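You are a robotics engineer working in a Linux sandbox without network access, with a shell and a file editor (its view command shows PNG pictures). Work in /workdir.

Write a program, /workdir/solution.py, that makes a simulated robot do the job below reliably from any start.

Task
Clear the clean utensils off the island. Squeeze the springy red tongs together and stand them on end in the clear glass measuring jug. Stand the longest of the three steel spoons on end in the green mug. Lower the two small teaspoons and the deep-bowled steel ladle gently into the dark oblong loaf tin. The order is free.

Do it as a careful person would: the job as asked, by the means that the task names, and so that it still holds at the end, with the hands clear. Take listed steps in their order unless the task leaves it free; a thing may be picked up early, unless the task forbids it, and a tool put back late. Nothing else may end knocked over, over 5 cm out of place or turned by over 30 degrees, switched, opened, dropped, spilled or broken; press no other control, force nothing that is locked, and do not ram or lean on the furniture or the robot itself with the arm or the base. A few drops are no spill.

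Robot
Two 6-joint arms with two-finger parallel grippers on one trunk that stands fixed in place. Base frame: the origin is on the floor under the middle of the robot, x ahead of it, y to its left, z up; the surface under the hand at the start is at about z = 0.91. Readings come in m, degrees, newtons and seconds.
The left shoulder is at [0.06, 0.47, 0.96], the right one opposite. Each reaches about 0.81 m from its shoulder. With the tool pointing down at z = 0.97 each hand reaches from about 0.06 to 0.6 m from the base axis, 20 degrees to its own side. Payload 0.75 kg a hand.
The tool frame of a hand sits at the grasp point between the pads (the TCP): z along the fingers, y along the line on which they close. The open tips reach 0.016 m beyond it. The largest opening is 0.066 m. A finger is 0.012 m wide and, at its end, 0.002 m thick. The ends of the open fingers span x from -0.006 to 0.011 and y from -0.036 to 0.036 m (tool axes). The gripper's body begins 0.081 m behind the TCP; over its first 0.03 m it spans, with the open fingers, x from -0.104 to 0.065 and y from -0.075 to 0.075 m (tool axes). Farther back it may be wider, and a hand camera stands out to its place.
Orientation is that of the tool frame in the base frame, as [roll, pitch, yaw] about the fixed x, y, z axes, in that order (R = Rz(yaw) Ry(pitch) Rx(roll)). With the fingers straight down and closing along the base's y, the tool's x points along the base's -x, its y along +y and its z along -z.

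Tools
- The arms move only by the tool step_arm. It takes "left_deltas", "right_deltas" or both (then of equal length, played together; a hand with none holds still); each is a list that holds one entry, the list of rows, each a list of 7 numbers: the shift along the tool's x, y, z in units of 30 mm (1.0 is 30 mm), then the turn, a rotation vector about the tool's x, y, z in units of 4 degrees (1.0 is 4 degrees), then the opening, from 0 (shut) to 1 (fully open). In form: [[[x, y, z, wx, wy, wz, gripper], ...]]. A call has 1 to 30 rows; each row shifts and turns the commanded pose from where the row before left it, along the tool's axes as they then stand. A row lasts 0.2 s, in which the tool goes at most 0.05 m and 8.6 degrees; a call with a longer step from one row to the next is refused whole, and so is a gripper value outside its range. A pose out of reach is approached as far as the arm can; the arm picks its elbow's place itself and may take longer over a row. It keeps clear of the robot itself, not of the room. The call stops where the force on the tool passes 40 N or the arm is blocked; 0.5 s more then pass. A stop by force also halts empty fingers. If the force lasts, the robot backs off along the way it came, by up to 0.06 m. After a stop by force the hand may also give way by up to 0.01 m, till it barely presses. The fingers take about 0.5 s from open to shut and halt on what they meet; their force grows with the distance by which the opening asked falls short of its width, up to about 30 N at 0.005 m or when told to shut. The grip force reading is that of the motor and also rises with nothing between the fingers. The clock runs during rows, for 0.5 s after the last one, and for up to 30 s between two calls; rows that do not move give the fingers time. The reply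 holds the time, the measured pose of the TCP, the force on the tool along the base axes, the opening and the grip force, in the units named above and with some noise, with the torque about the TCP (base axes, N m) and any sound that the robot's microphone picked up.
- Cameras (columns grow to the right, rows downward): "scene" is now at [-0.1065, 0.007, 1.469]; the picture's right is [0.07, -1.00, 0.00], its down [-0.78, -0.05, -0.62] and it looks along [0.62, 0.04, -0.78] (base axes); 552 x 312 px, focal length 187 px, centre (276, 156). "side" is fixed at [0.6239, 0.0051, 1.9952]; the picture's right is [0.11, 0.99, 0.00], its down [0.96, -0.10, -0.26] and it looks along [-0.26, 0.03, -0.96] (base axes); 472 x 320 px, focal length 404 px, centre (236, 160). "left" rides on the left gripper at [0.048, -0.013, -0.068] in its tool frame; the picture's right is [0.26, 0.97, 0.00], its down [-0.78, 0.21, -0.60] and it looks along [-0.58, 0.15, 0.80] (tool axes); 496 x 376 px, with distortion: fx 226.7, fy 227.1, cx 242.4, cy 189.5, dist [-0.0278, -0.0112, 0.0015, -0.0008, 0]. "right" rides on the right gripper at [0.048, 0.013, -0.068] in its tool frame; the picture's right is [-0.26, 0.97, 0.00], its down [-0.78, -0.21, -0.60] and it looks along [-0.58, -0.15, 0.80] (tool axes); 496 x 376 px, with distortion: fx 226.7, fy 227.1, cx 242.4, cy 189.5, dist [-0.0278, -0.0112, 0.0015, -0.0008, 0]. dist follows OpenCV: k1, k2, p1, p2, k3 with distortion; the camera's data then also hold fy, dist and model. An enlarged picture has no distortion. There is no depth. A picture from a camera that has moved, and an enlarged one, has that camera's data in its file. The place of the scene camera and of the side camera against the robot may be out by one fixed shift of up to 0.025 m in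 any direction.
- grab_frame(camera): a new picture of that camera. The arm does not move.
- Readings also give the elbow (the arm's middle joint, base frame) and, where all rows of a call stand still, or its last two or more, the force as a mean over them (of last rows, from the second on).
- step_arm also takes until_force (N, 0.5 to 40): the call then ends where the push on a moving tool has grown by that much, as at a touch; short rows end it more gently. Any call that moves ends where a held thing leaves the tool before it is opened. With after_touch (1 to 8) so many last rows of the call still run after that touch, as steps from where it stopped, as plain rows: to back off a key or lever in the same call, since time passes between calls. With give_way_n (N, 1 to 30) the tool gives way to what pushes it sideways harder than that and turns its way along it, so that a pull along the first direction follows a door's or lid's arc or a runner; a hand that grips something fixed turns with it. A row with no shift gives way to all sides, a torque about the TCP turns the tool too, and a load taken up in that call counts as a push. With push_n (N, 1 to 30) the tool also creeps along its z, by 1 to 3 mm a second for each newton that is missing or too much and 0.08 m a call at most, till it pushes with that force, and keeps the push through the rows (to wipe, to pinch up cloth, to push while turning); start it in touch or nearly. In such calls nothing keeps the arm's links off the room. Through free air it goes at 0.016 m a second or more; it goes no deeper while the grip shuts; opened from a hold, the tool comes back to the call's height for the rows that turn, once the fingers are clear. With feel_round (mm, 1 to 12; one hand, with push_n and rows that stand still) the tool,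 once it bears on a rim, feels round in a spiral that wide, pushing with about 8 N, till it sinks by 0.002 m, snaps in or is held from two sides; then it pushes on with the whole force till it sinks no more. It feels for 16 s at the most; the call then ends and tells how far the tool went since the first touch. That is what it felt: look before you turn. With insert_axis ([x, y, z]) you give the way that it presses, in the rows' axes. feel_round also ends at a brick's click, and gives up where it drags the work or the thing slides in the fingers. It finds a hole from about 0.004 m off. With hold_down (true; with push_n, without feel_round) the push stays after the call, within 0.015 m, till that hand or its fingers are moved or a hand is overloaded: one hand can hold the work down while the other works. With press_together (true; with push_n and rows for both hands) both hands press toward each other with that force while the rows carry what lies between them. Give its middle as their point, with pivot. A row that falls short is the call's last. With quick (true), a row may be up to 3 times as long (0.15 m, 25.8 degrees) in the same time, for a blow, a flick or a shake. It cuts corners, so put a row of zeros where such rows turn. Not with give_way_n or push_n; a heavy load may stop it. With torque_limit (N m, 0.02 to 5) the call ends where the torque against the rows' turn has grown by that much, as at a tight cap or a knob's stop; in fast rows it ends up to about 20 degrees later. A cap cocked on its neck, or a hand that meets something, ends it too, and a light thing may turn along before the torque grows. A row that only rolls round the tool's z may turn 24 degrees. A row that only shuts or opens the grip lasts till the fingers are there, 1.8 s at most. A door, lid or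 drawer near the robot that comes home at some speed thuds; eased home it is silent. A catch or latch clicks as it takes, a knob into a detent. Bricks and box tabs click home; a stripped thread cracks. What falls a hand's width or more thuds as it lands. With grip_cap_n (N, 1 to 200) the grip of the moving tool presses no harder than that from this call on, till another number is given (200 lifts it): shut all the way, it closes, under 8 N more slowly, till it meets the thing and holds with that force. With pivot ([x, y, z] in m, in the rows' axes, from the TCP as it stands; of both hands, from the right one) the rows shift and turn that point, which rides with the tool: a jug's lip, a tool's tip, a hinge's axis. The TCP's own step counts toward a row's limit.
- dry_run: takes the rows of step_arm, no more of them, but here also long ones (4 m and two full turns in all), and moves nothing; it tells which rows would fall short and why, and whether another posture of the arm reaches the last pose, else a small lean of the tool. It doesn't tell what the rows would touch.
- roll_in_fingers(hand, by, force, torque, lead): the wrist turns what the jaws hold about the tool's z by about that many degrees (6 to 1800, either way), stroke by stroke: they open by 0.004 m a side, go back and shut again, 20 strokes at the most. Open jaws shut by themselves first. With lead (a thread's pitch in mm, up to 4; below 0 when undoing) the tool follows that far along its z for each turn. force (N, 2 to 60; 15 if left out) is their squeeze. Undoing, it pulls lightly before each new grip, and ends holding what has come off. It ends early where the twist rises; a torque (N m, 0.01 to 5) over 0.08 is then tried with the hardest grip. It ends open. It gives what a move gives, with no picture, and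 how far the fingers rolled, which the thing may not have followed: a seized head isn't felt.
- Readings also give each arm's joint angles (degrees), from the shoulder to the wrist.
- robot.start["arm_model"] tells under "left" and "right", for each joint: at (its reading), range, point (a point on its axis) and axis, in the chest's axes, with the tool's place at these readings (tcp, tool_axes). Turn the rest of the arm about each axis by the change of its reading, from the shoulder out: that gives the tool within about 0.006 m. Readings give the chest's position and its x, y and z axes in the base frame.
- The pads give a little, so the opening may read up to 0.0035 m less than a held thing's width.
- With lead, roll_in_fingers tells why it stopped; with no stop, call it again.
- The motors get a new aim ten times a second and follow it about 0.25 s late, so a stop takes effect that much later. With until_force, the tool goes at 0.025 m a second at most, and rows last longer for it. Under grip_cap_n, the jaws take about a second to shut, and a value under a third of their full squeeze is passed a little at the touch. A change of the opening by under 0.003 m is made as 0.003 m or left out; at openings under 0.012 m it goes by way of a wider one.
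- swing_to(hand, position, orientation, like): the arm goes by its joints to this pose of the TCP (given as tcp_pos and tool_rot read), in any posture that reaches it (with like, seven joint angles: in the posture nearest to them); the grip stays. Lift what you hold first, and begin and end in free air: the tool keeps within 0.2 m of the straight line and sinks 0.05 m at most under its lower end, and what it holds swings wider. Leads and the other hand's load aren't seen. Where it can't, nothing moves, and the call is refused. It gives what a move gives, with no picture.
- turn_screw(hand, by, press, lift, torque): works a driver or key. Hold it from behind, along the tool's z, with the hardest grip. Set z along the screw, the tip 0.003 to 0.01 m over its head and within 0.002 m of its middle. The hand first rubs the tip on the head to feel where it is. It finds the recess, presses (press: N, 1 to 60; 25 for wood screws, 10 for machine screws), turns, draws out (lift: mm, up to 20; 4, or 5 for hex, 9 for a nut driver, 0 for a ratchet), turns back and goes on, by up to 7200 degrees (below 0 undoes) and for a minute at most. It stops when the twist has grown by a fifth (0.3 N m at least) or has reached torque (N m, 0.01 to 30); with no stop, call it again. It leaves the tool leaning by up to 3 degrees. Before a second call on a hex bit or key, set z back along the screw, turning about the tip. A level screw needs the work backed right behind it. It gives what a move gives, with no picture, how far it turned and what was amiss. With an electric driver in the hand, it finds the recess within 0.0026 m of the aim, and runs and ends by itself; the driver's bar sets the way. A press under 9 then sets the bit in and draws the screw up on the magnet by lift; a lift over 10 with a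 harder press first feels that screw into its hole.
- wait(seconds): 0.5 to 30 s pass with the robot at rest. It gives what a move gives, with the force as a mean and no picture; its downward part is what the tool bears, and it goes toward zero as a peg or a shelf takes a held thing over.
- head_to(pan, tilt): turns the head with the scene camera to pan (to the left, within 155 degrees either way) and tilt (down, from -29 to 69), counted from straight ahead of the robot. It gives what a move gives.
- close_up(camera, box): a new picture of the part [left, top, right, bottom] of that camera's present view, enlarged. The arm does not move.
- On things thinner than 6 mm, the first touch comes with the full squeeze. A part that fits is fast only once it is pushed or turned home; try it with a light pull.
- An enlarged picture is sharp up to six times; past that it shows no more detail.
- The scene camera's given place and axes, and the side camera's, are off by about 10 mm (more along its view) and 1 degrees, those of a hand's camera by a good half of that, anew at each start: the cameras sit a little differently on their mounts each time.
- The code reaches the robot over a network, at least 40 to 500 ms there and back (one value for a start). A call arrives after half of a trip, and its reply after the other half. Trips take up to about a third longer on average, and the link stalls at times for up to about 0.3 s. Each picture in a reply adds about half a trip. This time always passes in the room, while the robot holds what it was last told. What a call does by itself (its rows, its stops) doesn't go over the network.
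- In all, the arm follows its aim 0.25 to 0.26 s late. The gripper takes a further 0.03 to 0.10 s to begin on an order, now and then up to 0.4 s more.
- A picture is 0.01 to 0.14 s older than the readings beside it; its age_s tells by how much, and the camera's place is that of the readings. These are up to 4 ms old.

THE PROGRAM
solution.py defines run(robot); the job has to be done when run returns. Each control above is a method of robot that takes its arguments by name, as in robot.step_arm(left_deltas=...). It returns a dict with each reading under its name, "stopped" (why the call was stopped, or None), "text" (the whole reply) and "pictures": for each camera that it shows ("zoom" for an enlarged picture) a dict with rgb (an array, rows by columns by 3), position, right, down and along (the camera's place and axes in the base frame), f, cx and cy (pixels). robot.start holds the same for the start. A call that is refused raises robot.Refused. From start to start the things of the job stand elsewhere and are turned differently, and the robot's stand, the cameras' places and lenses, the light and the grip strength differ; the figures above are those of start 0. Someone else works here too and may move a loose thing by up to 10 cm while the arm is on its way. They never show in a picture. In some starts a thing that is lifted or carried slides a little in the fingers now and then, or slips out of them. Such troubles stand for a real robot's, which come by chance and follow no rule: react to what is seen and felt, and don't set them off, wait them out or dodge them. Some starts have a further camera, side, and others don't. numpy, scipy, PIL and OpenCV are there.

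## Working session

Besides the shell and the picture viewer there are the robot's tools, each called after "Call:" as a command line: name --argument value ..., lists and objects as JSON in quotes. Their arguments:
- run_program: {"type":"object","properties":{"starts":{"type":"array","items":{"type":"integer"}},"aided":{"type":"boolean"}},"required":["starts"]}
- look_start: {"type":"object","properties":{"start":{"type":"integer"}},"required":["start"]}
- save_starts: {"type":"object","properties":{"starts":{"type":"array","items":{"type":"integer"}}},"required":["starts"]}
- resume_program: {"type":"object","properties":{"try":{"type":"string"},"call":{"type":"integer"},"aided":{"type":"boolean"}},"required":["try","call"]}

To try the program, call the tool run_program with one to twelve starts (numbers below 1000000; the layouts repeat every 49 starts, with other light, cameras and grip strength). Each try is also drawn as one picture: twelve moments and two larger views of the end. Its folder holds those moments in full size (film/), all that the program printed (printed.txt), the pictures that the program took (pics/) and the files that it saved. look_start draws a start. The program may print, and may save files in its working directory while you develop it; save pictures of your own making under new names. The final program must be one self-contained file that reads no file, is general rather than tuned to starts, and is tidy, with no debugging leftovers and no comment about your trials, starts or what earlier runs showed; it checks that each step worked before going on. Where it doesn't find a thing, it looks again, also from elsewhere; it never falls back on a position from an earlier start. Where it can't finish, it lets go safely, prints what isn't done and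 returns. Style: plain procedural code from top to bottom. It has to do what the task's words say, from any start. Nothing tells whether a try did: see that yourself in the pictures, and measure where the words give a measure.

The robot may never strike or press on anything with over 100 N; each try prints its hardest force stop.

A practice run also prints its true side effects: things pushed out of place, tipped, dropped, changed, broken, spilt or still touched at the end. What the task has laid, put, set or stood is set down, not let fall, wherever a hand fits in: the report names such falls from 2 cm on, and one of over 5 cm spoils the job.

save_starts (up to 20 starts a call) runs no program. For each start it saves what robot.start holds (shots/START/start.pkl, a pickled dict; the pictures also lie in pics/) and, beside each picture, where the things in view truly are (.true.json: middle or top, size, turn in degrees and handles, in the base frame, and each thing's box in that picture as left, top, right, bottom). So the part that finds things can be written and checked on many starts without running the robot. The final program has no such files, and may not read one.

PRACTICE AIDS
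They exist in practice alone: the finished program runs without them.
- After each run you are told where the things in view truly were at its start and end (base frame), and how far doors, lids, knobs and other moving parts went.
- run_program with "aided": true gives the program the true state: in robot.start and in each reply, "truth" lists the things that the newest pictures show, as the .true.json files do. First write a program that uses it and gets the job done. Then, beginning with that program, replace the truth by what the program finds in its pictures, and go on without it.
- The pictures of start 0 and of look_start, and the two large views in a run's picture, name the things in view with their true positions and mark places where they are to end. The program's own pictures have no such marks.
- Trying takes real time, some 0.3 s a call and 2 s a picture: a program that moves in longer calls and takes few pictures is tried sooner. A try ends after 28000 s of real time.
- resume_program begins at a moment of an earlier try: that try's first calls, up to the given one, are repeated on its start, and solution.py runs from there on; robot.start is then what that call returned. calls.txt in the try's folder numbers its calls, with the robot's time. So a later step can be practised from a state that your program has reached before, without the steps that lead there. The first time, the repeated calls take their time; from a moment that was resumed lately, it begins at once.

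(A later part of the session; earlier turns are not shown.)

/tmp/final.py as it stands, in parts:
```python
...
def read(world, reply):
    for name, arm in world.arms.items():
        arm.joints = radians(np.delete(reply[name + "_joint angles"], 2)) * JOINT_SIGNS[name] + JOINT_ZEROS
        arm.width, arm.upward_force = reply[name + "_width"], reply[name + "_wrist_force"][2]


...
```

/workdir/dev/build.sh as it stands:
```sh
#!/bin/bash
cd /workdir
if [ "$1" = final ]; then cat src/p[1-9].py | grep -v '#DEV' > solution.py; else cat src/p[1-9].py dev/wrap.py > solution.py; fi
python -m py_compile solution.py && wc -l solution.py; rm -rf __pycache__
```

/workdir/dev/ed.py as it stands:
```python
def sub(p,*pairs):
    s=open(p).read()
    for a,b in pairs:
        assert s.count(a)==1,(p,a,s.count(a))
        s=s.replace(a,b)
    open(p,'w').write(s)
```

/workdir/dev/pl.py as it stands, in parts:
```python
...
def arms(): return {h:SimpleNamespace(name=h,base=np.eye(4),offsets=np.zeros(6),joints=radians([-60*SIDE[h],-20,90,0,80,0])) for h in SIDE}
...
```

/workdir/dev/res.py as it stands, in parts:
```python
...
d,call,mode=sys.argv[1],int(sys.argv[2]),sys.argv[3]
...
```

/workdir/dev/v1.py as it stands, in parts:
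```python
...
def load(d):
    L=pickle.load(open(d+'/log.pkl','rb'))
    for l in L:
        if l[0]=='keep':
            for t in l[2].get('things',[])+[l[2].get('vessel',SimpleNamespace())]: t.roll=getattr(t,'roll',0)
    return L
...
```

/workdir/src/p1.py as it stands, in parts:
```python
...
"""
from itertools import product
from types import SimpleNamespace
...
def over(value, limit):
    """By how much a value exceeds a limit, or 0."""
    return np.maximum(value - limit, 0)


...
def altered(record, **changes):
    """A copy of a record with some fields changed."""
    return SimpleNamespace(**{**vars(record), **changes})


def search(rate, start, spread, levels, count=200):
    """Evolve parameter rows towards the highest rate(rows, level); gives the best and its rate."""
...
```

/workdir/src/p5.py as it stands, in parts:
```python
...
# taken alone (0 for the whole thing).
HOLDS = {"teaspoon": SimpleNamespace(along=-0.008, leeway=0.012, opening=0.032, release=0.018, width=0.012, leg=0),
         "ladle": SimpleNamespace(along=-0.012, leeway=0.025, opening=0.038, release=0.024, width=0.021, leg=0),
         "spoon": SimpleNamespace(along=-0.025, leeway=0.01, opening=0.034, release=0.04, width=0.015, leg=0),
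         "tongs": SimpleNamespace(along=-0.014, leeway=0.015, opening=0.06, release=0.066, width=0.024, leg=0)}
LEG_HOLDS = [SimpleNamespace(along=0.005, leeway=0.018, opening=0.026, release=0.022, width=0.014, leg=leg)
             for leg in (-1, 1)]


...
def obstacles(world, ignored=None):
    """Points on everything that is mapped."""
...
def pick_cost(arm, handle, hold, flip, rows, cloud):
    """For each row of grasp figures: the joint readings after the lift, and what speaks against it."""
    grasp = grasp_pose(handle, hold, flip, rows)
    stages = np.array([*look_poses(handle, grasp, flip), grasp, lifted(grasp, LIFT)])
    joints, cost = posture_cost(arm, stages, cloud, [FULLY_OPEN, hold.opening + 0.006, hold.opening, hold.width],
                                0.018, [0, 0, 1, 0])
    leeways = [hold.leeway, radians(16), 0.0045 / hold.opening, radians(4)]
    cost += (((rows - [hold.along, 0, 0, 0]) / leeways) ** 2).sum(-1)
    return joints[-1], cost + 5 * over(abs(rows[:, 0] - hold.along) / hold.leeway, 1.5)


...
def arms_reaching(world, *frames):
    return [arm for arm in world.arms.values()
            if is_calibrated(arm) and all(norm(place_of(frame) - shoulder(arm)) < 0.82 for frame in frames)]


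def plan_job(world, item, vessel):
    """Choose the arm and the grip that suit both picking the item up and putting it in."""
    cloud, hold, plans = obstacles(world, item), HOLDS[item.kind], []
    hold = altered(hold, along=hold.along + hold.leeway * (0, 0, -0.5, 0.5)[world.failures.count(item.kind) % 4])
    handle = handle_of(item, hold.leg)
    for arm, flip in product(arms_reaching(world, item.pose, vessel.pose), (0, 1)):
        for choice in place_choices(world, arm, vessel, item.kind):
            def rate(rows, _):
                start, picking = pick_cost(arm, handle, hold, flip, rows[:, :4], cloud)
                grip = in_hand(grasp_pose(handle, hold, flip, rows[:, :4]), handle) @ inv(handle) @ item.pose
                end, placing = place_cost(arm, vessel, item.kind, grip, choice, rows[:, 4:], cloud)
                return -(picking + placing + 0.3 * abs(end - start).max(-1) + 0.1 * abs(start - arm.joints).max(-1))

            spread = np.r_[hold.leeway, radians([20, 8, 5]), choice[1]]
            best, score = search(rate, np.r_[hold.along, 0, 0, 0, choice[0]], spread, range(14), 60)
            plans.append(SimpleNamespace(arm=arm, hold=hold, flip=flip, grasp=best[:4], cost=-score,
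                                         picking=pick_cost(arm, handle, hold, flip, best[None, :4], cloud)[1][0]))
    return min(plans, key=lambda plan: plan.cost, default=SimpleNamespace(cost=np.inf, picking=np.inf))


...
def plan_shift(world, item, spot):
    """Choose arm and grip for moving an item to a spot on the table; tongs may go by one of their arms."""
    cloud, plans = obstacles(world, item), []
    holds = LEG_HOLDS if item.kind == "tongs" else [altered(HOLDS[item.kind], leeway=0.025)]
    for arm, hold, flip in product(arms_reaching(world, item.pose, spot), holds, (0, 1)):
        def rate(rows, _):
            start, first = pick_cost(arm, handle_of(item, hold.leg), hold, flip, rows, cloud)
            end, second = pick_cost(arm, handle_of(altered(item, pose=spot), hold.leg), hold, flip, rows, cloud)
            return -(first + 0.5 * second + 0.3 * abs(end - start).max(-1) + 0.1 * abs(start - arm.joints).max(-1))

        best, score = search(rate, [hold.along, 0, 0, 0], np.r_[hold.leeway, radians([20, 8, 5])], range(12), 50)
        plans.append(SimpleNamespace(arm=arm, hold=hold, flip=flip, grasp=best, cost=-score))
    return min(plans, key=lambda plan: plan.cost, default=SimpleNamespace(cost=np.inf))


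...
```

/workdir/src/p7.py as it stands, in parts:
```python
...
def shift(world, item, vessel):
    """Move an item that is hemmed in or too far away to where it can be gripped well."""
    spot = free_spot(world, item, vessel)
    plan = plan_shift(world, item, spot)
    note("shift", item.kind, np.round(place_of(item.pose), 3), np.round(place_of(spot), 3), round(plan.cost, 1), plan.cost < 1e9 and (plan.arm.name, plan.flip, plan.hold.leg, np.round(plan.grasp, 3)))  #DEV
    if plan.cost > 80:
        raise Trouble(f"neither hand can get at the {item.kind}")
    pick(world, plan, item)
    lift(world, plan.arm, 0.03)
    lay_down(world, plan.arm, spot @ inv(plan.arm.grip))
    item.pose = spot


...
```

Call:
run_program --starts '[143,145,146,147,148,149]' --aided true

```text
start 143: the program ran to its end; ended at 584 s after 378 calls; force stops 1, the hardest at 40 N; side effects: none; picture: runs/030_start143/film.png
truly, at the start (base frame, m): tongs middle [0.424, 0.073, 0.925], turned 96.0 degrees; measuring jug top [0.58, 0.12, 0.917], turned -90.0 degrees; spoon middle [0.39, 0.33, 0.919], turned -90.0 degrees; mug top [0.589, 0.313, 0.917], turned 115.0 degrees; teaspoon middle [0.462, 0.347, 0.917], turned -97.0 degrees; loaf tin middle [0.3, 0.12, 0.945], turned -90.0 degrees; teaspoon middle [0.308, 0.349, 0.917], turned -83.0 degrees; sauce ladle middle [0.542, -0.051, 0.94], turned 78.0 degrees; mug middle [0.582, 0.329, 0.957], turned 115.0 degrees; split vanilla pod middle [0.605, 0.429, 0.912], turned -98.0 degrees; sugar bowl middle [0.545, 0.65, 0.946], turned -90.0 degrees; measuring jug middle [0.58, 0.143, 0.969], turned -90.0 degrees; spent vanilla pod middle [0.676, 0.501, 0.912], turned -86.0 degrees
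truly, at the end (base frame, m): tongs middle [0.596, 0.079, 1.049], turned 125.0 degrees; measuring jug top [0.58, 0.12, 0.917], turned -90.0 degrees; spoon middle [0.621, 0.303, 0.993], turned 177.0 degrees; mug top [0.594, 0.306, 0.917], turned 108.0 degrees; teaspoon middle [0.289, 0.121, 0.923], turned -85.0 degrees; loaf tin middle [0.3, 0.12, 0.945], turned -90.0 degrees; teaspoon middle [0.324, 0.121, 0.921], turned -88.0 degrees; sauce ladle middle [0.297, 0.116, 0.941], turned 102.0 degrees; sugar bowl middle [0.545, 0.65, 0.946], turned -90.0 degrees; mug middle [0.589, 0.323, 0.957], turned 108.0 degrees; split vanilla pod middle [0.605, 0.429, 0.912], turned -98.0 degrees
truly, parts that move: kitchen timer dial turns from 0 (shut) to 355 (open) degrees: 0 at the start, 0 to 0 on the way, 0 at the end
Setback: there is no sign of the teaspoon at the mapped place.
Setback: the left arm was stopped in row 6 (left hand): the held thing left the tool; the commanded pose is now the measured one.
Setback: the left arm was stopped in row 7 (left hand): the held thing left the tool; the commanded pose is now the measured one.
Setback: the fingers aren't holding the teaspoon.
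Setback: there is no sign of the teaspoon in the fingers.
Setback: the left arm was stopped in row 5 (left hand): the force on the tool passed its limit at 40 N (the readings are from after the stop); the commanded pose is now the measured one.

start 145: the program ran to its end; ended at 337 s after 231 calls; force stops 0; side effects: none; picture: runs/030_start145/film.png
truly, at the start (base frame, m): tongs middle [0.455, -0.135, 0.925], turned 90.0 degrees; measuring jug top [0.63, -0.03, 0.917], turned -90.0 degrees; spoon middle [0.44, 0.18, 0.919], turned -90.0 degrees; mug top [0.576, 0.178, 0.917], turned -76.0 degrees; teaspoon middle [0.517, 0.352, 0.917], turned 102.0 degrees; loaf tin middle [0.323, -0.079, 0.945], turned -89.0 degrees; teaspoon middle [0.321, 0.268, 0.917], turned -42.0 degrees; sauce ladle middle [0.575, -0.202, 0.94], turned 80.0 degrees; mug middle [0.58, 0.161, 0.957], turned -76.0 degrees; measuring jug middle [0.63, -0.007, 0.969], turned -90.0 degrees
truly, at the end (base frame, m): tongs middle [0.658, -0.042, 1.053], turned 174.0 degrees; measuring jug top [0.63, -0.03, 0.917], turned -90.0 degrees; spoon middle [0.605, 0.171, 0.995], turned 172.0 degrees; mug top [0.576, 0.178, 0.917], turned -76.0 degrees; teaspoon middle [0.336, -0.081, 0.921], turned 86.0 degrees; loaf tin middle [0.324, -0.08, 0.945], turned -89.0 degrees; teaspoon middle [0.311, -0.073, 0.921], turned -90.0 degrees; sauce ladle middle [0.341, -0.077, 0.938], turned 90.0 degrees; sugar bowl middle [0.595, 0.5, 0.946], turned -90.0 degrees; baked custard middle [0.61, 0.615, 0.934], turned -60.0 degrees
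truly, parts that move: torch gas knob turns from 0 (shut) to 90 (open) degrees: 0 at the start, 0 to 0 on the way, 0 at the end; kitchen timer dial turns from 0 (shut) to 355 (open) degrees: 0 at the start, 0 to 0 on the way, 0 at the end; torch igniter slides from 0 (shut) to 5 (open) mm: -0 at the start, -0 to -0 on the way, -0 at the end

start 146: the program ran to its end; ended at 372 s after 252 calls; force stops 0; side effects: none; picture: runs/030_start146/film.png
truly, at the start (base frame, m): tongs middle [0.405, -0.185, 0.925], turned 90.0 degrees; measuring jug top [0.58, -0.08, 0.917], turned -90.0 degrees; spoon middle [0.383, 0.25, 0.919], turned -84.0 degrees; mug top [0.65, 0.148, 0.917], turned -105.0 degrees; teaspoon middle [0.504, 0.19, 0.917], turned 84.0 degrees; loaf tin middle [0.3, -0.08, 0.945], turned -90.0 degrees; teaspoon middle [0.294, 0.243, 0.917], turned 63.0 degrees; sauce ladle middle [0.48, -0.254, 0.94], turned 87.0 degrees; measuring jug middle [0.58, -0.057, 0.969], turned -90.0 degrees; split vanilla pod middle [0.605, 0.229, 0.912], turned -98.0 degrees; mug middle [0.645, 0.131, 0.957], turned -105.0 degrees
truly, at the end (base frame, m): tongs middle [0.624, -0.077, 1.049], turned -162.0 degrees; measuring jug top [0.58, -0.08, 0.917], turned -90.0 degrees; spoon middle [0.675, 0.136, 0.993], turned 164.0 degrees; mug top [0.65, 0.148, 0.917], turned -105.0 degrees; teaspoon middle [0.318, -0.085, 0.921], turned 89.0 degrees; loaf tin middle [0.301, -0.082, 0.945], turned -90.0 degrees; teaspoon middle [0.282, -0.083, 0.921], turned 93.0 degrees; sauce ladle middle [0.317, -0.081, 0.94], turned 91.0 degrees; sugar bowl middle [0.545, 0.45, 0.946], turned -90.0 degrees; baked custard middle [0.56, 0.565, 0.934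], turned -60.0 degrees; kitchen torch middle [0.535, 0.669, 0.98], turned -70.0 degrees
truly, parts that move: kitchen timer dial turns from 0 (shut) to 355 (open) degrees: 0 at the start, 0 to 0 on the way, 0 at the end; torch gas knob turns from 0 (shut) to 90 (open) degrees: 0 at the start, 0 to 0 on the way, 0 at the end; torch igniter slides from 0 (shut) to 5 (open) mm: -0 at the start, -0 to -0 on the way, -0 at the end
Setback: there is no sign of the tongs at the mapped place.

start 147: the program ran to its end; ended at 379 s after 241 calls; force stops 0; side effects: none; picture: runs/030_start147/film.png
truly, at the start (base frame, m): tongs middle [0.419, -0.321, 0.925], turned 94.0 degrees; measuring jug top [0.58, -0.18, 0.917], turned -90.0 degrees; spoon middle [0.39, 0.03, 0.919], turned -90.0 degrees; mug top [0.641, 0.025, 0.917], turned 138.0 degrees; teaspoon middle [0.483, 0.143, 0.917], turned 97.0 degrees; loaf tin middle [0.3, -0.18, 0.945], turned -90.0 degrees; teaspoon middle [0.307, 0.083, 0.917], turned 82.0 degrees; sauce ladle middle [0.532, -0.356, 0.94], turned 72.0 degrees; torch gas knob middle [0.525, 0.595, 1.058], turned to 0.0 degrees (shut 0.0, open 90.0); torch igniter middle [0.514, 0.624, 1.03], slid to -0.0 (shut 0.0, open 0.005); kitchen torch middle [0.535, 0.569, 0.98], turned -70.0 degrees; baked custard middle [0.56, 0.465, 0.934], turned -60.0 degrees; sugar bowl middle [0.545, 0.35, 0.946], turned -90.0 degrees; measuring jug middle [0.58, -0.157, 0.969], turned -90.0 degrees; kitchen timer dial middle [0.665, 0.43, 0.958], turned to 0.0 degrees (shut 0.0, open 355.0); kitchen timer middle [0.665, 0.43, 0.927], turned -100.0 degrees
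truly, at the end (base frame, m): tongs middle [0.624, -0.19, 1.049], turned -178.0 degrees; measuring jug top [0.58, -0.18, 0.917], turned -90.0 degrees; spoon middle [0.666, 0.015, 0.992], turned 160.0 degrees; mug top [0.641, 0.025, 0.917], turned 138.0 degrees; teaspoon middle [0.278, -0.159, 0.922], turned 97.0 degrees; loaf tin middle [0.299, -0.18, 0.945], turned -90.0 degrees; teaspoon middle [0.315, -0.177, 0.921], turned 88.0 degrees; sauce ladle middle [0.296, -0.182, 0.944], turned 93.0 degrees; torch gas knob middle [0.525, 0.595, 1.058], turned to 0.0 degrees (shut 0.0, open 90.0); kitchen torch middle [0.535, 0.569, 0.98], turned -70.0 degrees; sugar bowl middle [0.545, 0.35, 0.946], turned -90.0 degrees; baked custard middle [0.56, 0.465, 0.934], turned -60.0 degrees; kitchen timer dial middle [0.665, 0.43, 0.958], turned to 0.0 degrees (shut 0.0, open 355.0)
truly, parts that move: torch gas knob turns from 0 (shut) to 90 (open) degrees: 0 at the start, 0 to 0 on the way, 0 at the end; torch igniter slides from 0 (shut) to 5 (open) mm: -0 at the start, -0 to -0 on the way, -0 at the end; kitchen timer dial turns from 0 (shut) to 355 (open) degrees: 0 at the start, 0 to 0 on the way, 0 at the end

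start 148: the program ran to its end; ended at 437 s after 235 calls; force stops 0; side effects: none; picture: runs/030_start148/film.png
truly, at the start (base frame, m): tongs middle [0.405, -0.185, 0.925], turned 90.0 degrees; measuring jug top [0.519, -0.051, 0.917], turned 90.0 degrees; spoon middle [0.442, 0.116, 0.919], turned -24.0 degrees; mug top [0.638, 0.117, 0.917], turned 118.0 degrees; teaspoon middle [0.49, 0.285, 0.917], turned 157.0 degrees; loaf tin middle [0.3, -0.08, 0.945], turned -90.0 degrees; teaspoon middle [0.263, 0.25, 0.917], turned 98.0 degrees; sauce ladle middle [0.552, -0.283, 0.94], turned 94.0 degrees; measuring jug middle [0.519, -0.074, 0.969], turned 90.0 degrees; mug middle [0.63, 0.133, 0.957], turned 118.0 degrees; split vanilla pod middle [0.605, 0.229, 0.912], turned -98.0 degrees
truly, at the end (base frame, m): tongs middle [0.563, -0.046, 1.049], turned -158.0 degrees; measuring jug top [0.519, -0.051, 0.917], turned 90.0 degrees; spoon middle [0.655, 0.096, 0.993], turned 130.0 degrees; mug top [0.638, 0.117, 0.917], turned 118.0 degrees; teaspoon middle [0.29, -0.077, 0.921], turned -89.0 degrees; loaf tin middle [0.3, -0.08, 0.945], turned -90.0 degrees; teaspoon middle [0.314, -0.079, 0.924], turned 90.0 degrees; sauce ladle middle [0.308, -0.08, 0.945], turned 97.0 degrees; sugar bowl middle [0.545, 0.45, 0.946], turned -90.0 degrees; kitchen torch middle [0.535, 0.669, 0.98], turned -70.0 degrees; baked custard middle [0.56, 0.565, 0.934], turned -60.0 degrees
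truly, parts that move: kitchen timer dial turns from 0 (shut) to 355 (open) degrees: 0 at the start, 0 to 0 on the way, 0 at the end; torch gas knob turns from 0 (shut) to 90 (open) degrees: 0 at the start, 0 to 0 on the way, 0 at the end; torch igniter slides from 0 (shut) to 5 (open) mm: -0 at the start, -0 to -0 on the way, -0 at the end

start 149: the program ran to its end; ended at 411 s after 260 calls; force stops 0; side effects: none; picture: runs/030_start149/film.png
truly, at the start (base frame, m): tongs middle [0.405, -0.235, 0.925], turned 90.0 degrees; measuring jug top [0.544, -0.131, 0.917], turned 93.0 degrees; spoon middle [0.39, 0.08, 0.919], turned -90.0 degrees; mug top [0.652, 0.092, 0.917], turned -112.0 degrees; teaspoon middle [0.484, 0.065, 0.917], turned 43.0 degrees; loaf tin middle [0.3, -0.13, 0.945], turned -90.0 degrees; teaspoon middle [0.333, 0.183, 0.917], turned -95.0 degrees; sauce ladle middle [0.48, -0.355, 0.94], turned -86.0 degrees; torch gas knob middle [0.525, 0.645, 1.058], turned to 0.0 degrees (shut 0.0, open 90.0); torch igniter middle [0.514, 0.674, 1.03], slid to -0.0 (shut 0.0, open 0.005); measuring jug middle [0.545, -0.154, 0.969], turned 93.0 degrees; kitchen torch middle [0.535, 0.619, 0.98], turned -70.0 degrees; sugar bowl middle [0.545, 0.4, 0.946], turned -90.0 degrees; baked custard middle [0.56, 0.515, 0.934], turned -60.0 degrees; kitchen timer dial middle [0.665, 0.48, 0.958], turned to 0.0 degrees (shut 0.0, open 355.0); kitchen timer middle [0.665, 0.48, 0.927], turned -100.0 degrees
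truly, at the end (base frame, m): tongs middle [0.588, -0.13, 1.049], turned -164.0 degrees; measuring jug top [0.544, -0.131, 0.917], turned 93.0 degrees; spoon middle [0.676, 0.08, 0.993], turned 164.0 degrees; mug top [0.652, 0.092, 0.917], turned -112.0 degrees; teaspoon middle [0.306, -0.122, 0.921], turned -80.0 degrees; loaf tin middle [0.299, -0.129, 0.945], turned -90.0 degrees; teaspoon middle [0.275, -0.129, 0.934], turned -83.0 degrees; sauce ladle middle [0.288, -0.127, 0.943], turned -95.0 degrees; torch gas knob middle [0.525, 0.645, 1.058], turned to 0.0 degrees (shut 0.0, open 90.0); torch igniter middle [0.514, 0.674, 1.03], slid to -0.0 (shut 0.0, open 0.005); sugar bowl middle [0.545, 0.4, 0.946], turned -90.0 degrees; kitchen torch middle [0.535, 0.619, 0.98], turned -70.0 degrees; baked custard middle [0.56, 0.515, 0.934], turned -60.0 degrees; kitchen timer dial middle [0.665, 0.48, 0.958], turned to 0.0 degrees (shut 0.0, open 355.0); measuring jug middle [0.545, -0.154, 0.969], turned 93.0 degrees
truly, parts that move: torch gas knob turns from 0 (shut) to 90 (open) degrees: 0 at the start, 0 to 0 on the way, 0 at the end; torch igniter slides from 0 (shut) to 5 (open) mm: -0 at the start, -0 to -0 on the way, -0 at the end; kitchen timer dial turns from 0 (shut) to 355 (open) degrees: 0 at the start, 0 to 0 on the way, 0 at the end
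Setback: the left arm was stopped in row 6 (left hand): the held thing left the tool; the commanded pose is now the measured one.
```

```bash
cd /workdir && export OMP_NUM_THREADS=1 && python dev/au.py runs/030_*; grep -E "TROUBLE|Error" runs/030_*/notes.txt | cut -c6-150
```

```text
030_start143 | falls tea 0 lad 7 spo 6 ton 3 tea 0 | mug 7mm@310(teaspoon:look)
030_start145 | falls tea 1 tea 0 lad 16 spo 4 ton 0 | 
030_start146 | falls tea 1 tea 1 lad 15 spo 13 ton 4 | loaf tin 4mm@79(teaspoon:set); loaf tin 5mm@117(teaspoon:set)
030_start147 | falls tea 4 tea 0 lad 8 spo 15 ton 3 | 
030_start148 | falls tea 1 tea 0 lad 11 spo 6 ton 3 | 
030_start149 | falls tea 0 tea 0 lad 5 spo 12 ton 3 | 
030_start143/notes.txt:94 TROUBLE there is no sign of the teaspoon at the mapped place
030_start143/notes.txt:117 TROUBLE the left arm was stopped in row 6 (left hand): the held thing left the tool; the commanded pose is now the mea
030_start143/notes.txt:140 TROUBLE the left arm was stopped in row 7 (left hand): the held thing left the tool; the commanded pose is now the mea
030_start143/notes.txt:157 TROUBLE the fingers aren't holding the teaspoon
030_start143/notes.txt:291 TROUBLE there is no sign of the teaspoon in the fingers
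030_start143/notes.txt:312 TROUBLE the left arm was stopped in row 5 (left hand): the force on the tool passed its limit at 40 N (the readings ar
030_start146/notes.txt:211 TROUBLE there is no sign of the tongs at the mapped place
030_start149/notes.txt:66 TROUBLE the left arm was stopped in row 6 (left hand): the held thing left the tool; the commanded pose is now the meas
```

```bash
cd /workdir && export OMP_NUM_THREADS=1 && awk '($1>=86 && $1<=165) || ($1>=268 && $1<=350)' runs/030_start143/notes.txt | grep -v -E " (sighting|lower|way|in|down) |there (tin|mug|jug|tongs|ladle|spoon|bowl)" | cut -c1-140; python - <<'E'
import pickle,numpy as np
L=[l for l in pickle.load(open('runs/030_start143/log.pkl','rb')) if l[0]!='keep']
last=None
for i,(n,kw,r) in enumerate(L[:345]):
    s=[(t['centre'],t['yaw'],t['tilt']) for t in r.get('truth',[]) if t['name']=='teaspoon' and t['centre'][0]>0.36]
    if s and str(s)!=last or 308<i<313: print(i+1,s,r.get('left_tcp_pos'),r.get('left_width')); last=str(s)
E
```

```text
90 sidestep [0. 0. 0.] 0.0 0.0 0.0334 0.0334
92 look 0.01 teaspoon 0.71 0 [-0.      0.0019  0.    ]
94 look 0.004 teaspoon 0.0 0 [-0.0234 -0.0034  0.    ]
94 TROUBLE there is no sign of the teaspoon at the mapped place
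100 find teaspoon None [(0.66), (0.56), (0.54), (0.49)] [(0.71)] (array([0.525, 0.265, 0.91 ]), 0)
100 plan teaspoon 10.9 9.2 ('left', 1, (0.01), array([19., 15., -2.]))
105 sidestep [-0.018 -0.018  0.   ] 0.0118 0.0024 -0.0013 0.002
107 look 0.01 teaspoon 0.67 0 [-0.      0.0028  0.    ]
109 look 0.004 teaspoon 0.74 0 [ 0.0005 -0.0006  0.    ]
115 relieved 0.0046 8.3
115 touch 0.0034 [ 0.0004 -0.002   0.0009]
116 shut 0.0043 [ 0.0002 -0.0007 -0.0006]
116 sidestep [0. 0. 0.] 0.0017 0.0017 0.013 0.013
123 find teaspoon None [(0.68), (0.54), (0.5), (0.42)] [(0.65)] (array([0.527, 0.287, 0.91 ]), 0)
123 plan teaspoon 11.4 9.7 ('left', 0, (-0.031), array([-16.,  15.,   3.]))
128 sidestep [0. 0. 0.] 0.0109 0.0109 -0.0026 -0.0026
130 look 0.01 teaspoon 0.69 0 [0.0005 0.0033 0.    ]
132 look 0.004 teaspoon 0.7 0 [-0.0003 -0.0033  0.    ]
138 relieved 0.0035 10.9
138 touch 0.0028 [-0.0002 -0.0013  0.0003]
139 shut 0.0062 [-0.0004  0.     -0.0018]
139 sidestep [0. 0. 0.] 0.0011 0.0011 0.0118 0.0118
146 find teaspoon None [(0.72), (0.71), (0.6), (0.41)] [(0.72)] (array([0.53 , 0.301, 0.91 ]), 0)
146 plan teaspoon 21.6 19.2 ('left', 0, (-0.024), array([-10.,  23.,   2.]))
146 shift teaspoon [0.53  0.301 0.91 ] [0.47  0.341 0.91 ] 15.1 ('left', 1, 0, array([0.039, 0.388, 0.175, 0.011]))
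146 sidestep [-0.018 -0.018  0.   ] 0.0113 0.0036 -0.0009 0.0011
148 look 0.01 teaspoon 0.64 0 [0.0012 0.0021 0.    ]
150 look 0.004 teaspoon 0.73 0 [0.0002 0.0007 0.    ]
156 relieved 0.0028 10.0
156 touch 0.0036 [-0.0012 -0.0001  0.0013]
157 shut 0.0266 [-0.      0.0007 -0.0002]
157 TROUBLE the fingers aren't holding the teaspoon
162 there teaspoon 0.55 1.0 0.0027
162 plan ladle 3.0 2.0 ('right', 0, (-0.024), array([-20.,  -2.,  -0.]))
269 inside tongs 0.91 [0.497 0.042 0.154]
272 there teaspoon 0.55 1.0 0.0026
272 plan teaspoon 15.8 14.2 ('left', 0, (-0.025), array([-6., 22.,  0.]))
277 sidestep [-0.024  0.006  0.   ] 0.0113 0.0033 -0.0017 -0.0017
279 look 0.01 teaspoon 0.66 0 [-0.0008  0.0009  0.    ]
281 look 0.004 teaspoon 0.64 0 [-0.0012 -0.0015  0.    ]
287 relieved 0.0045 7.4
287 touch 0.0036 [0.001  0.0013 0.0011]
288 shut 0.0 [-0.0005  0.0017 -0.0014]
288 sidestep [0. 0. 0.] 0.0 0.0 0.0194 0.0194
291 held teaspoon -1.45 0.0 0.4 0.22 [ 15.  -3.  -0. -99.  -2.]
291 held teaspoon 1.45 0.0 0.38 0.25 [-16.   1.  -0.   2.   0.]
302 there teaspoon 0.49 1.0 0.0049
302 plan teaspoon 17.0 15.5 ('left', 1, (-0.026), array([-7., 23.,  0.]))
307 sidestep [0. 0. 0.] 0.0042 0.0042 -0.0011 -0.0011
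309 look 0.01 teaspoon 0.6 0 [0.008  0.0014 0.    ]
311 look 0.004 teaspoon 0.76 0 [ 0.0003 -0.0075  0.    ]
317 there teaspoon 0.48 0.88 0.0028
317 plan teaspoon 38.1 36.2 ('left', 1, (0.002), array([-1., -6.,  1.]))
317 shift teaspoon [0.538 0.297 0.91 ] [0.458 0.307 0.91 ] 18.2 ('left', 0, 0, array([ 0.045,  0.337,  0.141, -0.037]))
317 sidestep [0. 0. 0.] 0.0 0.0 0.0061 0.0061
319 look 0.01 teaspoon 0.69 0 [0.0024 0.0078 0.    ]
321 look 0.004 teaspoon 0.65 0 [-0.0002 -0.0029  0.    ]
327 relieved 0.0072 11.1
327 touch 0.0061 [0.0041 0.0011 0.0039]
328 shut 0.0 [-0.0015  0.0013 -0.0031]
328 sidestep [-0.024 -0.006  0.   ] 0.0124 0.0 0.0056 0.0089
340 there teaspoon 0.48 1.0 0.0494
341 find teaspoon None [(0.77), (0.63), (0.47), (0.46)] [(0.77)] (array([0.513, 0.305, 0.91 ]), 0)
341 plan teaspoon 7.6 6.1 ('left', 1, (-0.004), array([15., 14., -1.]))
346 sidestep [0. 0. 0.] 0.0048 0.0048 0.0005 0.0005
348 look 0.01 teaspoon 0.67 0 [0.0023 0.0011 0.    ]
350 look 0.004 teaspoon 0.59 0 [0.0005 0.0002 0.    ]
1 [([0.462, 0.347, 0.917], -97.0, 0)] [0.3234, 0.4073, 1.1683] 0.066
93 [([0.512, 0.306, 0.917], -95.0, 13)] [0.4618, 0.3496, 0.9702] 0.0386
94 [([0.514, 0.305, 0.917], -95.0, 10)] None None
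95 [([0.522, 0.295, 0.917], -92.0, 18)] [0.4614, 0.3506, 1.0411] 0.0386
116 [([0.526, 0.294, 0.917], -99.0, 19)] [0.5193, 0.2807, 0.9272] 0.0043
117 [([0.524, 0.316, 0.917], -89.0, 18)] [0.5189, 0.2798, 1.0118] 0.0
139 [([0.528, 0.316, 0.917], -86.0, 2)] [0.5226, 0.3502, 0.9289] 0.0062
140 [([0.528, 0.329, 0.917], -100.0, 18)] [0.5218, 0.3493, 1.0202] 0.0
157 [([0.527, 0.33, 0.917], -101.0, 16)] [0.5159, 0.2911, 0.9269] 0.0266
158 [([0.527, 0.33, 0.917], -101.0, 18)] [0.5164, 0.291, 0.9276] 0.0406
288 [([0.534, 0.328, 0.917], -106.0, 13)] [0.5309, 0.3634, 0.9305] 0.0
310 [([0.534, 0.328, 0.917], -106.0, 13)] [0.5465, 0.3623, 1.0002] 0.0442
311 [([0.534, 0.328, 0.917], -106.0, 13)] None None
312 [([0.534, 0.328, 0.917], -106.0, 13)] [0.5465, 0.3668, 0.9993] 0.0348
313 [([0.534, 0.328, 0.917], -106.0, 13)] [0.5462, 0.3668, 1.0479] 0.031
324 [([0.533, 0.329, 0.917], -106.0, 0)] [0.5258, 0.2905, 0.9356] 0.0307
325 [([0.531, 0.33, 0.917], -106.0, 18)] [0.5268, 0.2903, 0.9311] 0.031
328 [([0.519, 0.334, 0.917], -108.0, 13)] [0.5264, 0.2909, 0.9283] 0.0
329 [([0.511, 0.334, 0.917], -113.0, 18)] [0.5012, 0.2848, 0.9381] 0.0
```

```bash
cd /workdir && export OMP_NUM_THREADS=1 && cat dev/res.py && python - <<'E'
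exec(open('dev/ed.py').read())
sub('src/p5.py',('''HOLDS = {"teaspoon": SimpleNamespace(along=-0.008, leeway=0.012, opening=0.032, release=0.018, width=0.012, leg=0),
         "ladle": SimpleNamespace(along=-0.012, leeway=0.025, opening=0.038, release=0.024, width=0.021, leg=0),
         "spoon": SimpleNamespace(along=-0.025, leeway=0.01, opening=0.034, release=0.04, width=0.015, leg=0),
         "tongs": SimpleNamespace(along=-0.014, leeway=0.015, opening=0.06, release=0.066, width=0.024, leg=0)}
LEG_HOLDS = [SimpleNamespace(along=0.005, leeway=0.018, opening=0.026, release=0.022, width=0.014, leg=leg)
             for leg in (-1, 1)]
''','''Hold = namedtuple("Hold", "along leeway opening release width leg", defaults=[0])
HOLDS = {"teaspoon": Hold(-0.008, 0.012, 0.032, 0.018, 0.012), "ladle": Hold(-0.012, 0.025, 0.038, 0.024, 0.021),
         "spoon": Hold(-0.025, 0.01, 0.034, 0.04, 0.015), "tongs": Hold(-0.014, 0.015, 0.06, 0.066, 0.024)}
# To be moved across the table, a spoon may also be taken by its bowl, and the tongs go by one arm.
SHIFT_HOLDS = {"teaspoon": [Hold(-0.011, 0.018, 0.032, 0.018, 0.012), Hold(0.047, 0.004, 0.044, 0.04, 0.033)],
               "spoon": [Hold(-0.02, 0.025, 0.034, 0.04, 0.015), Hold(0.063, 0.005, 0.054, 0.05, 0.043)],
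               "ladle": [HOLDS["ladle"]], "tongs": [Hold(0.005, 0.018, 0.026, 0.022, 0.014, leg) for leg in (-1, 1)]}
'''),
('''    leeways = [hold.leeway, radians(16), 0.0045 / hold.opening, radians(4)]
    cost += (((rows - [hold.along, 0, 0, 0]) / leeways) ** 2).sum(-1)
    return joints[-1], cost + 5 * over(abs(rows[:, 0] - hold.along) / hold.leeway, 1.5)
''','''    strays = abs(rows - [hold.along, 0, 0, 0]) / [hold.leeway, radians(16), 0.0045 / hold.opening, radians(4)]
    return joints[-1], cost + (strays ** 2).sum(-1) + 10 * over(strays[:, 0], 1.5) + 20 * over(strays[:, 2], 2)
'''),
('''    hold = altered(hold, along=hold.along''','''    hold = hold._replace(along=hold.along'''),
('''    """Choose arm and grip for moving an item to a spot on the table; tongs may go by one of their arms."""
    cloud, plans = obstacles(world, item), []
    holds = LEG_HOLDS if item.kind == "tongs" else [altered(HOLDS[item.kind], leeway=0.025)]
    for arm, hold, flip in product(arms_reaching(world, item.pose, spot), holds, (0, 1)):''','''    """Choose arm and grip for moving an item to a spot on the table."""
    cloud, plans = obstacles(world, item), []
    for arm, hold, flip in product(arms_reaching(world, item.pose, spot), SHIFT_HOLDS[item.kind], (0, 1)):'''),
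('''flip=flip, grasp=best, cost=-score))''','''flip=flip, grasp=best, cost=4 * (hold.along > 0.04) - score))'''))
sub('src/p1.py',('from itertools import product','from collections import namedtuple\nfrom itertools import product'))
sub('src/p7.py',('(plan.arm.name, plan.flip, plan.hold.leg, np.round(plan.grasp, 3))','(plan.arm.name, plan.flip, plan.hold.leg, plan.hold.along, np.round(plan.grasp, 3))'))
E
dev/build.sh; grep -h " plan " runs/02[0-9]*/notes.txt runs/030*/notes.txt | python -c "
import sys,re
for l in sys.stdin:
    m=re.search(r'plan (\w+) ([\d.]+) ([\d.]+).*array\(\[(.*)\]',l)
    if m:
        s=abs(float(m[4].split(',')[1])); lim={'teaspoon':16,'spoon':15,'ladle':13.5,'tongs':8.6}[m[1]]
        if s>lim: print(m[1],m[2],m[3],s,end=' | ')
"
```

```text
# python dev/res.py rundir call held(0|1) placedkinds... : build a solution.py that resumes with restored state and does n jobs
exec(open('dev/v1.py').read())
import base64,zlib,subprocess
d,call,mode=sys.argv[1],int(sys.argv[2]),sys.argv[3]
L=load(d); n=0; before=[]
for l in L:
    if l[0]!='keep':
        n+=1
        if n>call: break
    before.append(l)
K=lambda tag:[l[2] for l in before if l[0]=='keep' and l[1]==tag]
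C=[l for l in before if l[0]!='keep']
M=K('map')[0]; things=M['things']
for k,g in zip(K('inside'),K('inside')):
    t=[t for t in things if t.kind==k['kind'] and not t.placed][0]; t.placed=True; t.pose=k['pose']
sc=[l for l in C if l[0]=='close_up' and l[1]['camera']=='scene'][:2]
S=dict(things=things,head=M['head'],arms={a['arm'].name:a['arm'] for a in K('arm')},first=[(l[1]['box'],l[2]['pictures']['zoom']) for l in sc],
       grip=K('grip')[-1],held=K('held')[-1]['fit'] if mode=='held' else None,look=K('look')[-1]['pose'],mode=mode,start=C[0][2],jobs=int(sys.argv[4]))
subprocess.run(['dev/build.sh'])
open('solution.py','a').write('''
import base64, zlib
S = pickle.loads(zlib.decompress(base64.b64decode("%s")))
def real_run(robot):
    world = SimpleNamespace(robot=robot, things=S["things"], arms=S["arms"], shifts=[], failures=[S["grip"]["kind"]], last_seen=[], head=S["head"])
    read(world, robot.wait(seconds=0.5)); robot.start = S["start"]
    world.first_views = [altered(make_view(p, world.head), arm=None, box=b, credit=0.0) for b, p in S["first"]]
    item = [t for t in world.things if t.kind == S["grip"]["kind"] and not t.placed][0]; item.pose = S["look"]
    for arm in world.arms.values():
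        arm.aim = arm.joints - drag(arm.joints, arm.directions); arm.opening = arm.width
    if S["mode"] == "held":
        arm = world.arms[S["grip"]["arm"]]
        arm.load, arm.hold, arm.picked_at, arm.grip, arm.opening = item, HOLDS[item.kind], S["grip"]["tool"], S["held"], 0
    clear_hands(world); survey(world)
    for _ in range(S["jobs"]):
        item = next_item(world)
        if not attempt(world, put_away, item, of_kind(world, VESSEL_FOR[item.kind])[0]):
            world.failures.append(item.kind)
        clear_hands(world); survey(world)
''' % base64.b64encode(zlib.compress(pickle.dumps(S))).decode())
1535 solution.py
tongs 16.7 5.5 9.0 | tongs 38.2 35.8 20.0 | tongs 21.4 9.5 10.0 | tongs 66.5 64.5 31.0 | tongs 55.7 50.0 13.0 | tongs 15.1 12.9 11.0 | tongs 31.4 26.0 17.0 | ladle 13.3 12.7 21.0 | tongs 85.3 79.2 18.0 | teaspoon 21.6 19.2 23.0 | teaspoon 15.8 14.2 22.0 | teaspoon 17.0 15.5 23.0 | 
```

```bash
cd /workdir; cat dev/build.sh; wc -l src/*.py; cat src/p[1-9].py | grep -v '#DEV' > /tmp/final.py; python dev/lint.py; awk 'length>120' /tmp/final.py; diff -r old/src028 src
```

```text
#!/bin/bash
cd /workdir
if [ "$1" = final ]; then cat src/p[1-9].py | grep -v '#DEV' > solution.py; else cat src/p[1-9].py dev/wrap.py > solution.py; fi
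python -m py_compile solution.py && wc -l solution.py; rm -rf __pycache__
  141 src/p1.py
  377 src/p2.py
   58 src/p3.py
  126 src/p4.py
  274 src/p5.py
  206 src/p6.py
  325 src/p7.py
 1507 total
no doc: ['place_of', 'lifted', 'shoulder', 'line', 'tin_model', 'mug_model', 'jug_model', 'new_thing', 'model_of', 'body_points', 'handle_of', 'pixels_of', 'outline', 'is_calibrated', 'read', 'move_straight', 'rise', 'held_model', 'arms_reaching', 'hand_camera', 'without_fingers', 'without_arm', 'retaken', 'of_kind', 'missing', 'check_grip', 'let_go', 'clear_hands']
undefined set()
diff -r old/src028/p1.py src/p1.py
8a9
> from collections import namedtuple
diff -r old/src028/p2.py src/p2.py
5c5
< EDGE, BUSY, SHARP, RED, GREEN, DARK = -1, 8, 9, 10, 11, 12
---
> EDGE, BUSY, SHARP, RED, GREEN, BLUE, DARK = -1, 8, 9, 10, 11, 12, 13
115a116,122
> def bowl_model():
>     """The blue sugar bowl is no part of the job, but it stands close enough to be in the fingers' way."""
>     return np.vstack([part(arc(0.047, 0.047, 0.072, 36), EDGE, 0.45),
>                       part(np.vstack([arc(0.035, 0.035, 0.012, 7, 70), arc(0.046, 0.046, 0.06, 9, 70)]), BLUE, 0.55),
>                       part(np.vstack([arc(0.025, 0.025, 0.072, 5), arc(0.05, 0.05, 0, 7, 90)]), BLUE, -0.5)])
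> 
> 
119,120c126,127
< MODELS = {"tin": {0: tin_model()}, "mug": {0: mug_model()}, "jug": {0: jug_model()}, "tongs": {0: tongs_model(0.0345)},
<           "ladle": {roll: ladle_model(roll) for roll in LYING["ladle"]},
---
> MODELS = {"tin": {0: tin_model()}, "mug": {0: mug_model()}, "jug": {0: jug_model()}, "bowl": {0: bowl_model()},
>           "tongs": {0: tongs_model(0.0345)}, "ladle": {roll: ladle_model(roll) for roll in LYING["ladle"]},
169c176
<     """How strongly each pixel shows: edges in eight directions, any edge, sharp edges, red, green, dark."""
---
>     """How strongly each pixel shows: edges in eight directions, any edge, sharp edges, red, green, blue, dark."""
178a186
>     tint = (blue - red) / (blue + red + 20)
181a190
>               (tint - np.median(tint) - 0.07) / 0.07,
342c351
<     step, side = (0.01, 0.45) if kind == "tin" else (0.005, 0.57)
---
>     step, side = {"tin": (0.01, 0.45), "bowl": (0.01, 0.7)}.get(kind, (0.005, 0.57))
345c354
<                   "jug": ([0, 0.054, 0.118], BUSY)}.get(kind, ([0, 0, 0.01], BUSY))
---
>                   "jug": ([0, 0.054, 0.118], BUSY), "bowl": ([0, 0, 0], BLUE)}.get(kind, ([0, 0, 0.01], BUSY))
diff -r old/src028/p5.py src/p5.py
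16,21c16,22
< HOLDS = {"teaspoon": SimpleNamespace(along=-0.008, leeway=0.012, opening=0.032, release=0.018, width=0.012, leg=0),
<          "ladle": SimpleNamespace(along=-0.012, leeway=0.025, opening=0.038, release=0.024, width=0.021, leg=0),
<          "spoon": SimpleNamespace(along=-0.025, leeway=0.01, opening=0.034, release=0.04, width=0.015, leg=0),
<          "tongs": SimpleNamespace(along=-0.014, leeway=0.015, opening=0.06, release=0.066, width=0.024, leg=0)}
< LEG_HOLDS = [SimpleNamespace(along=0.005, leeway=0.018, opening=0.026, release=0.022, width=0.014, leg=leg)
<              for leg in (-1, 1)]
---
> Hold = namedtuple("Hold", "along leeway opening release width leg", defaults=[0])
> HOLDS = {"teaspoon": Hold(-0.008, 0.012, 0.032, 0.018, 0.012), "ladle": Hold(-0.012, 0.025, 0.038, 0.024, 0.021),
>          "spoon": Hold(-0.025, 0.01, 0.034, 0.04, 0.015), "tongs": Hold(-0.014, 0.015, 0.06, 0.066, 0.024)}
> # To be moved across the table, a spoon may also be taken by its bowl, and the tongs go by one arm.
> SHIFT_HOLDS = {"teaspoon": [Hold(-0.011, 0.018, 0.032, 0.018, 0.012), Hold(0.047, 0.004, 0.044, 0.04, 0.033)],
>                "spoon": [Hold(-0.02, 0.025, 0.034, 0.04, 0.015), Hold(0.063, 0.005, 0.054, 0.05, 0.043)],
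>                "ladle": [HOLDS["ladle"]], "tongs": [Hold(0.005, 0.018, 0.026, 0.022, 0.014, leg) for leg in (-1, 1)]}
126,128c127,128
<     leeways = [hold.leeway, radians(16), 0.0045 / hold.opening, radians(4)]
<     cost += (((rows - [hold.along, 0, 0, 0]) / leeways) ** 2).sum(-1)
<     return joints[-1], cost + 5 * over(abs(rows[:, 0] - hold.along) / hold.leeway, 1.5)
---
>     strays = abs(rows - [hold.along, 0, 0, 0]) / [hold.leeway, radians(16), 0.0045 / hold.opening, radians(4)]
>     return joints[-1], cost + (strays ** 2).sum(-1) + 10 * over(strays[:, 0], 1.5) + 20 * over(strays[:, 2], 2)
180c180
<     hold = altered(hold, along=hold.along + hold.leeway * (0, 0, -0.5, 0.5)[world.failures.count(item.kind) % 4])
---
>     hold = hold._replace(along=hold.along + hold.leeway * (0, 0, -0.5, 0.5)[world.failures.count(item.kind) % 4])
228c228
<     """Choose arm and grip for moving an item to a spot on the table; tongs may go by one of their arms."""
---
>     """Choose arm and grip for moving an item to a spot on the table."""
230,231c230
<     holds = LEG_HOLDS if item.kind == "tongs" else [altered(HOLDS[item.kind], leeway=0.025)]
<     for arm, hold, flip in product(arms_reaching(world, item.pose, spot), holds, (0, 1)):
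---
>     for arm, hold, flip in product(arms_reaching(world, item.pose, spot), SHIFT_HOLDS[item.kind], (0, 1)):
238c237
<         plans.append(SimpleNamespace(arm=arm, hold=hold, flip=flip, grasp=best, cost=-score))
---
>         plans.append(SimpleNamespace(arm=arm, hold=hold, flip=flip, grasp=best, cost=4 * (hold.along > 0.04) - score))
257c256
<     mapped = np.array([place_of(thing.pose) for thing in world.things] + [[0.4, 0, 0]])
---
>     mapped = np.array([place_of(thing.pose) for thing in world.things if thing.kind != "bowl"] + [[0.4, 0, 0]])
diff -r old/src028/p6.py src/p6.py
5c5,6
< SURE = {"tin": 0.6, "mug": 0.5, "tongs": 0.33, "jug": 0.42, "ladle": 0.48, "spoon": 0.53, "teaspoon": 0.46}
---
> SURE = {"tin": 0.6, "mug": 0.5, "tongs": 0.33, "jug": 0.42, "ladle": 0.48, "spoon": 0.53, "teaspoon": 0.46,
>         "bowl": 0.5}
diff -r old/src028/p7.py src/p7.py
136c136
<     note("shift", item.kind, np.round(place_of(item.pose), 3), np.round(place_of(spot), 3), round(plan.cost, 1), plan.cost < 1e9 and (plan.arm.name, plan.flip, plan.hold.leg, np.round(plan.grasp, 3)))  #DEV
---
>     note("shift", item.kind, np.round(place_of(item.pose), 3), np.round(place_of(spot), 3), round(plan.cost, 1), plan.cost < 1e9 and (plan.arm.name, plan.flip, plan.hold.leg, plan.hold.along, np.round(plan.grasp, 3)))  #DEV
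307a308
>     find(world, "bowl", world.views)
```

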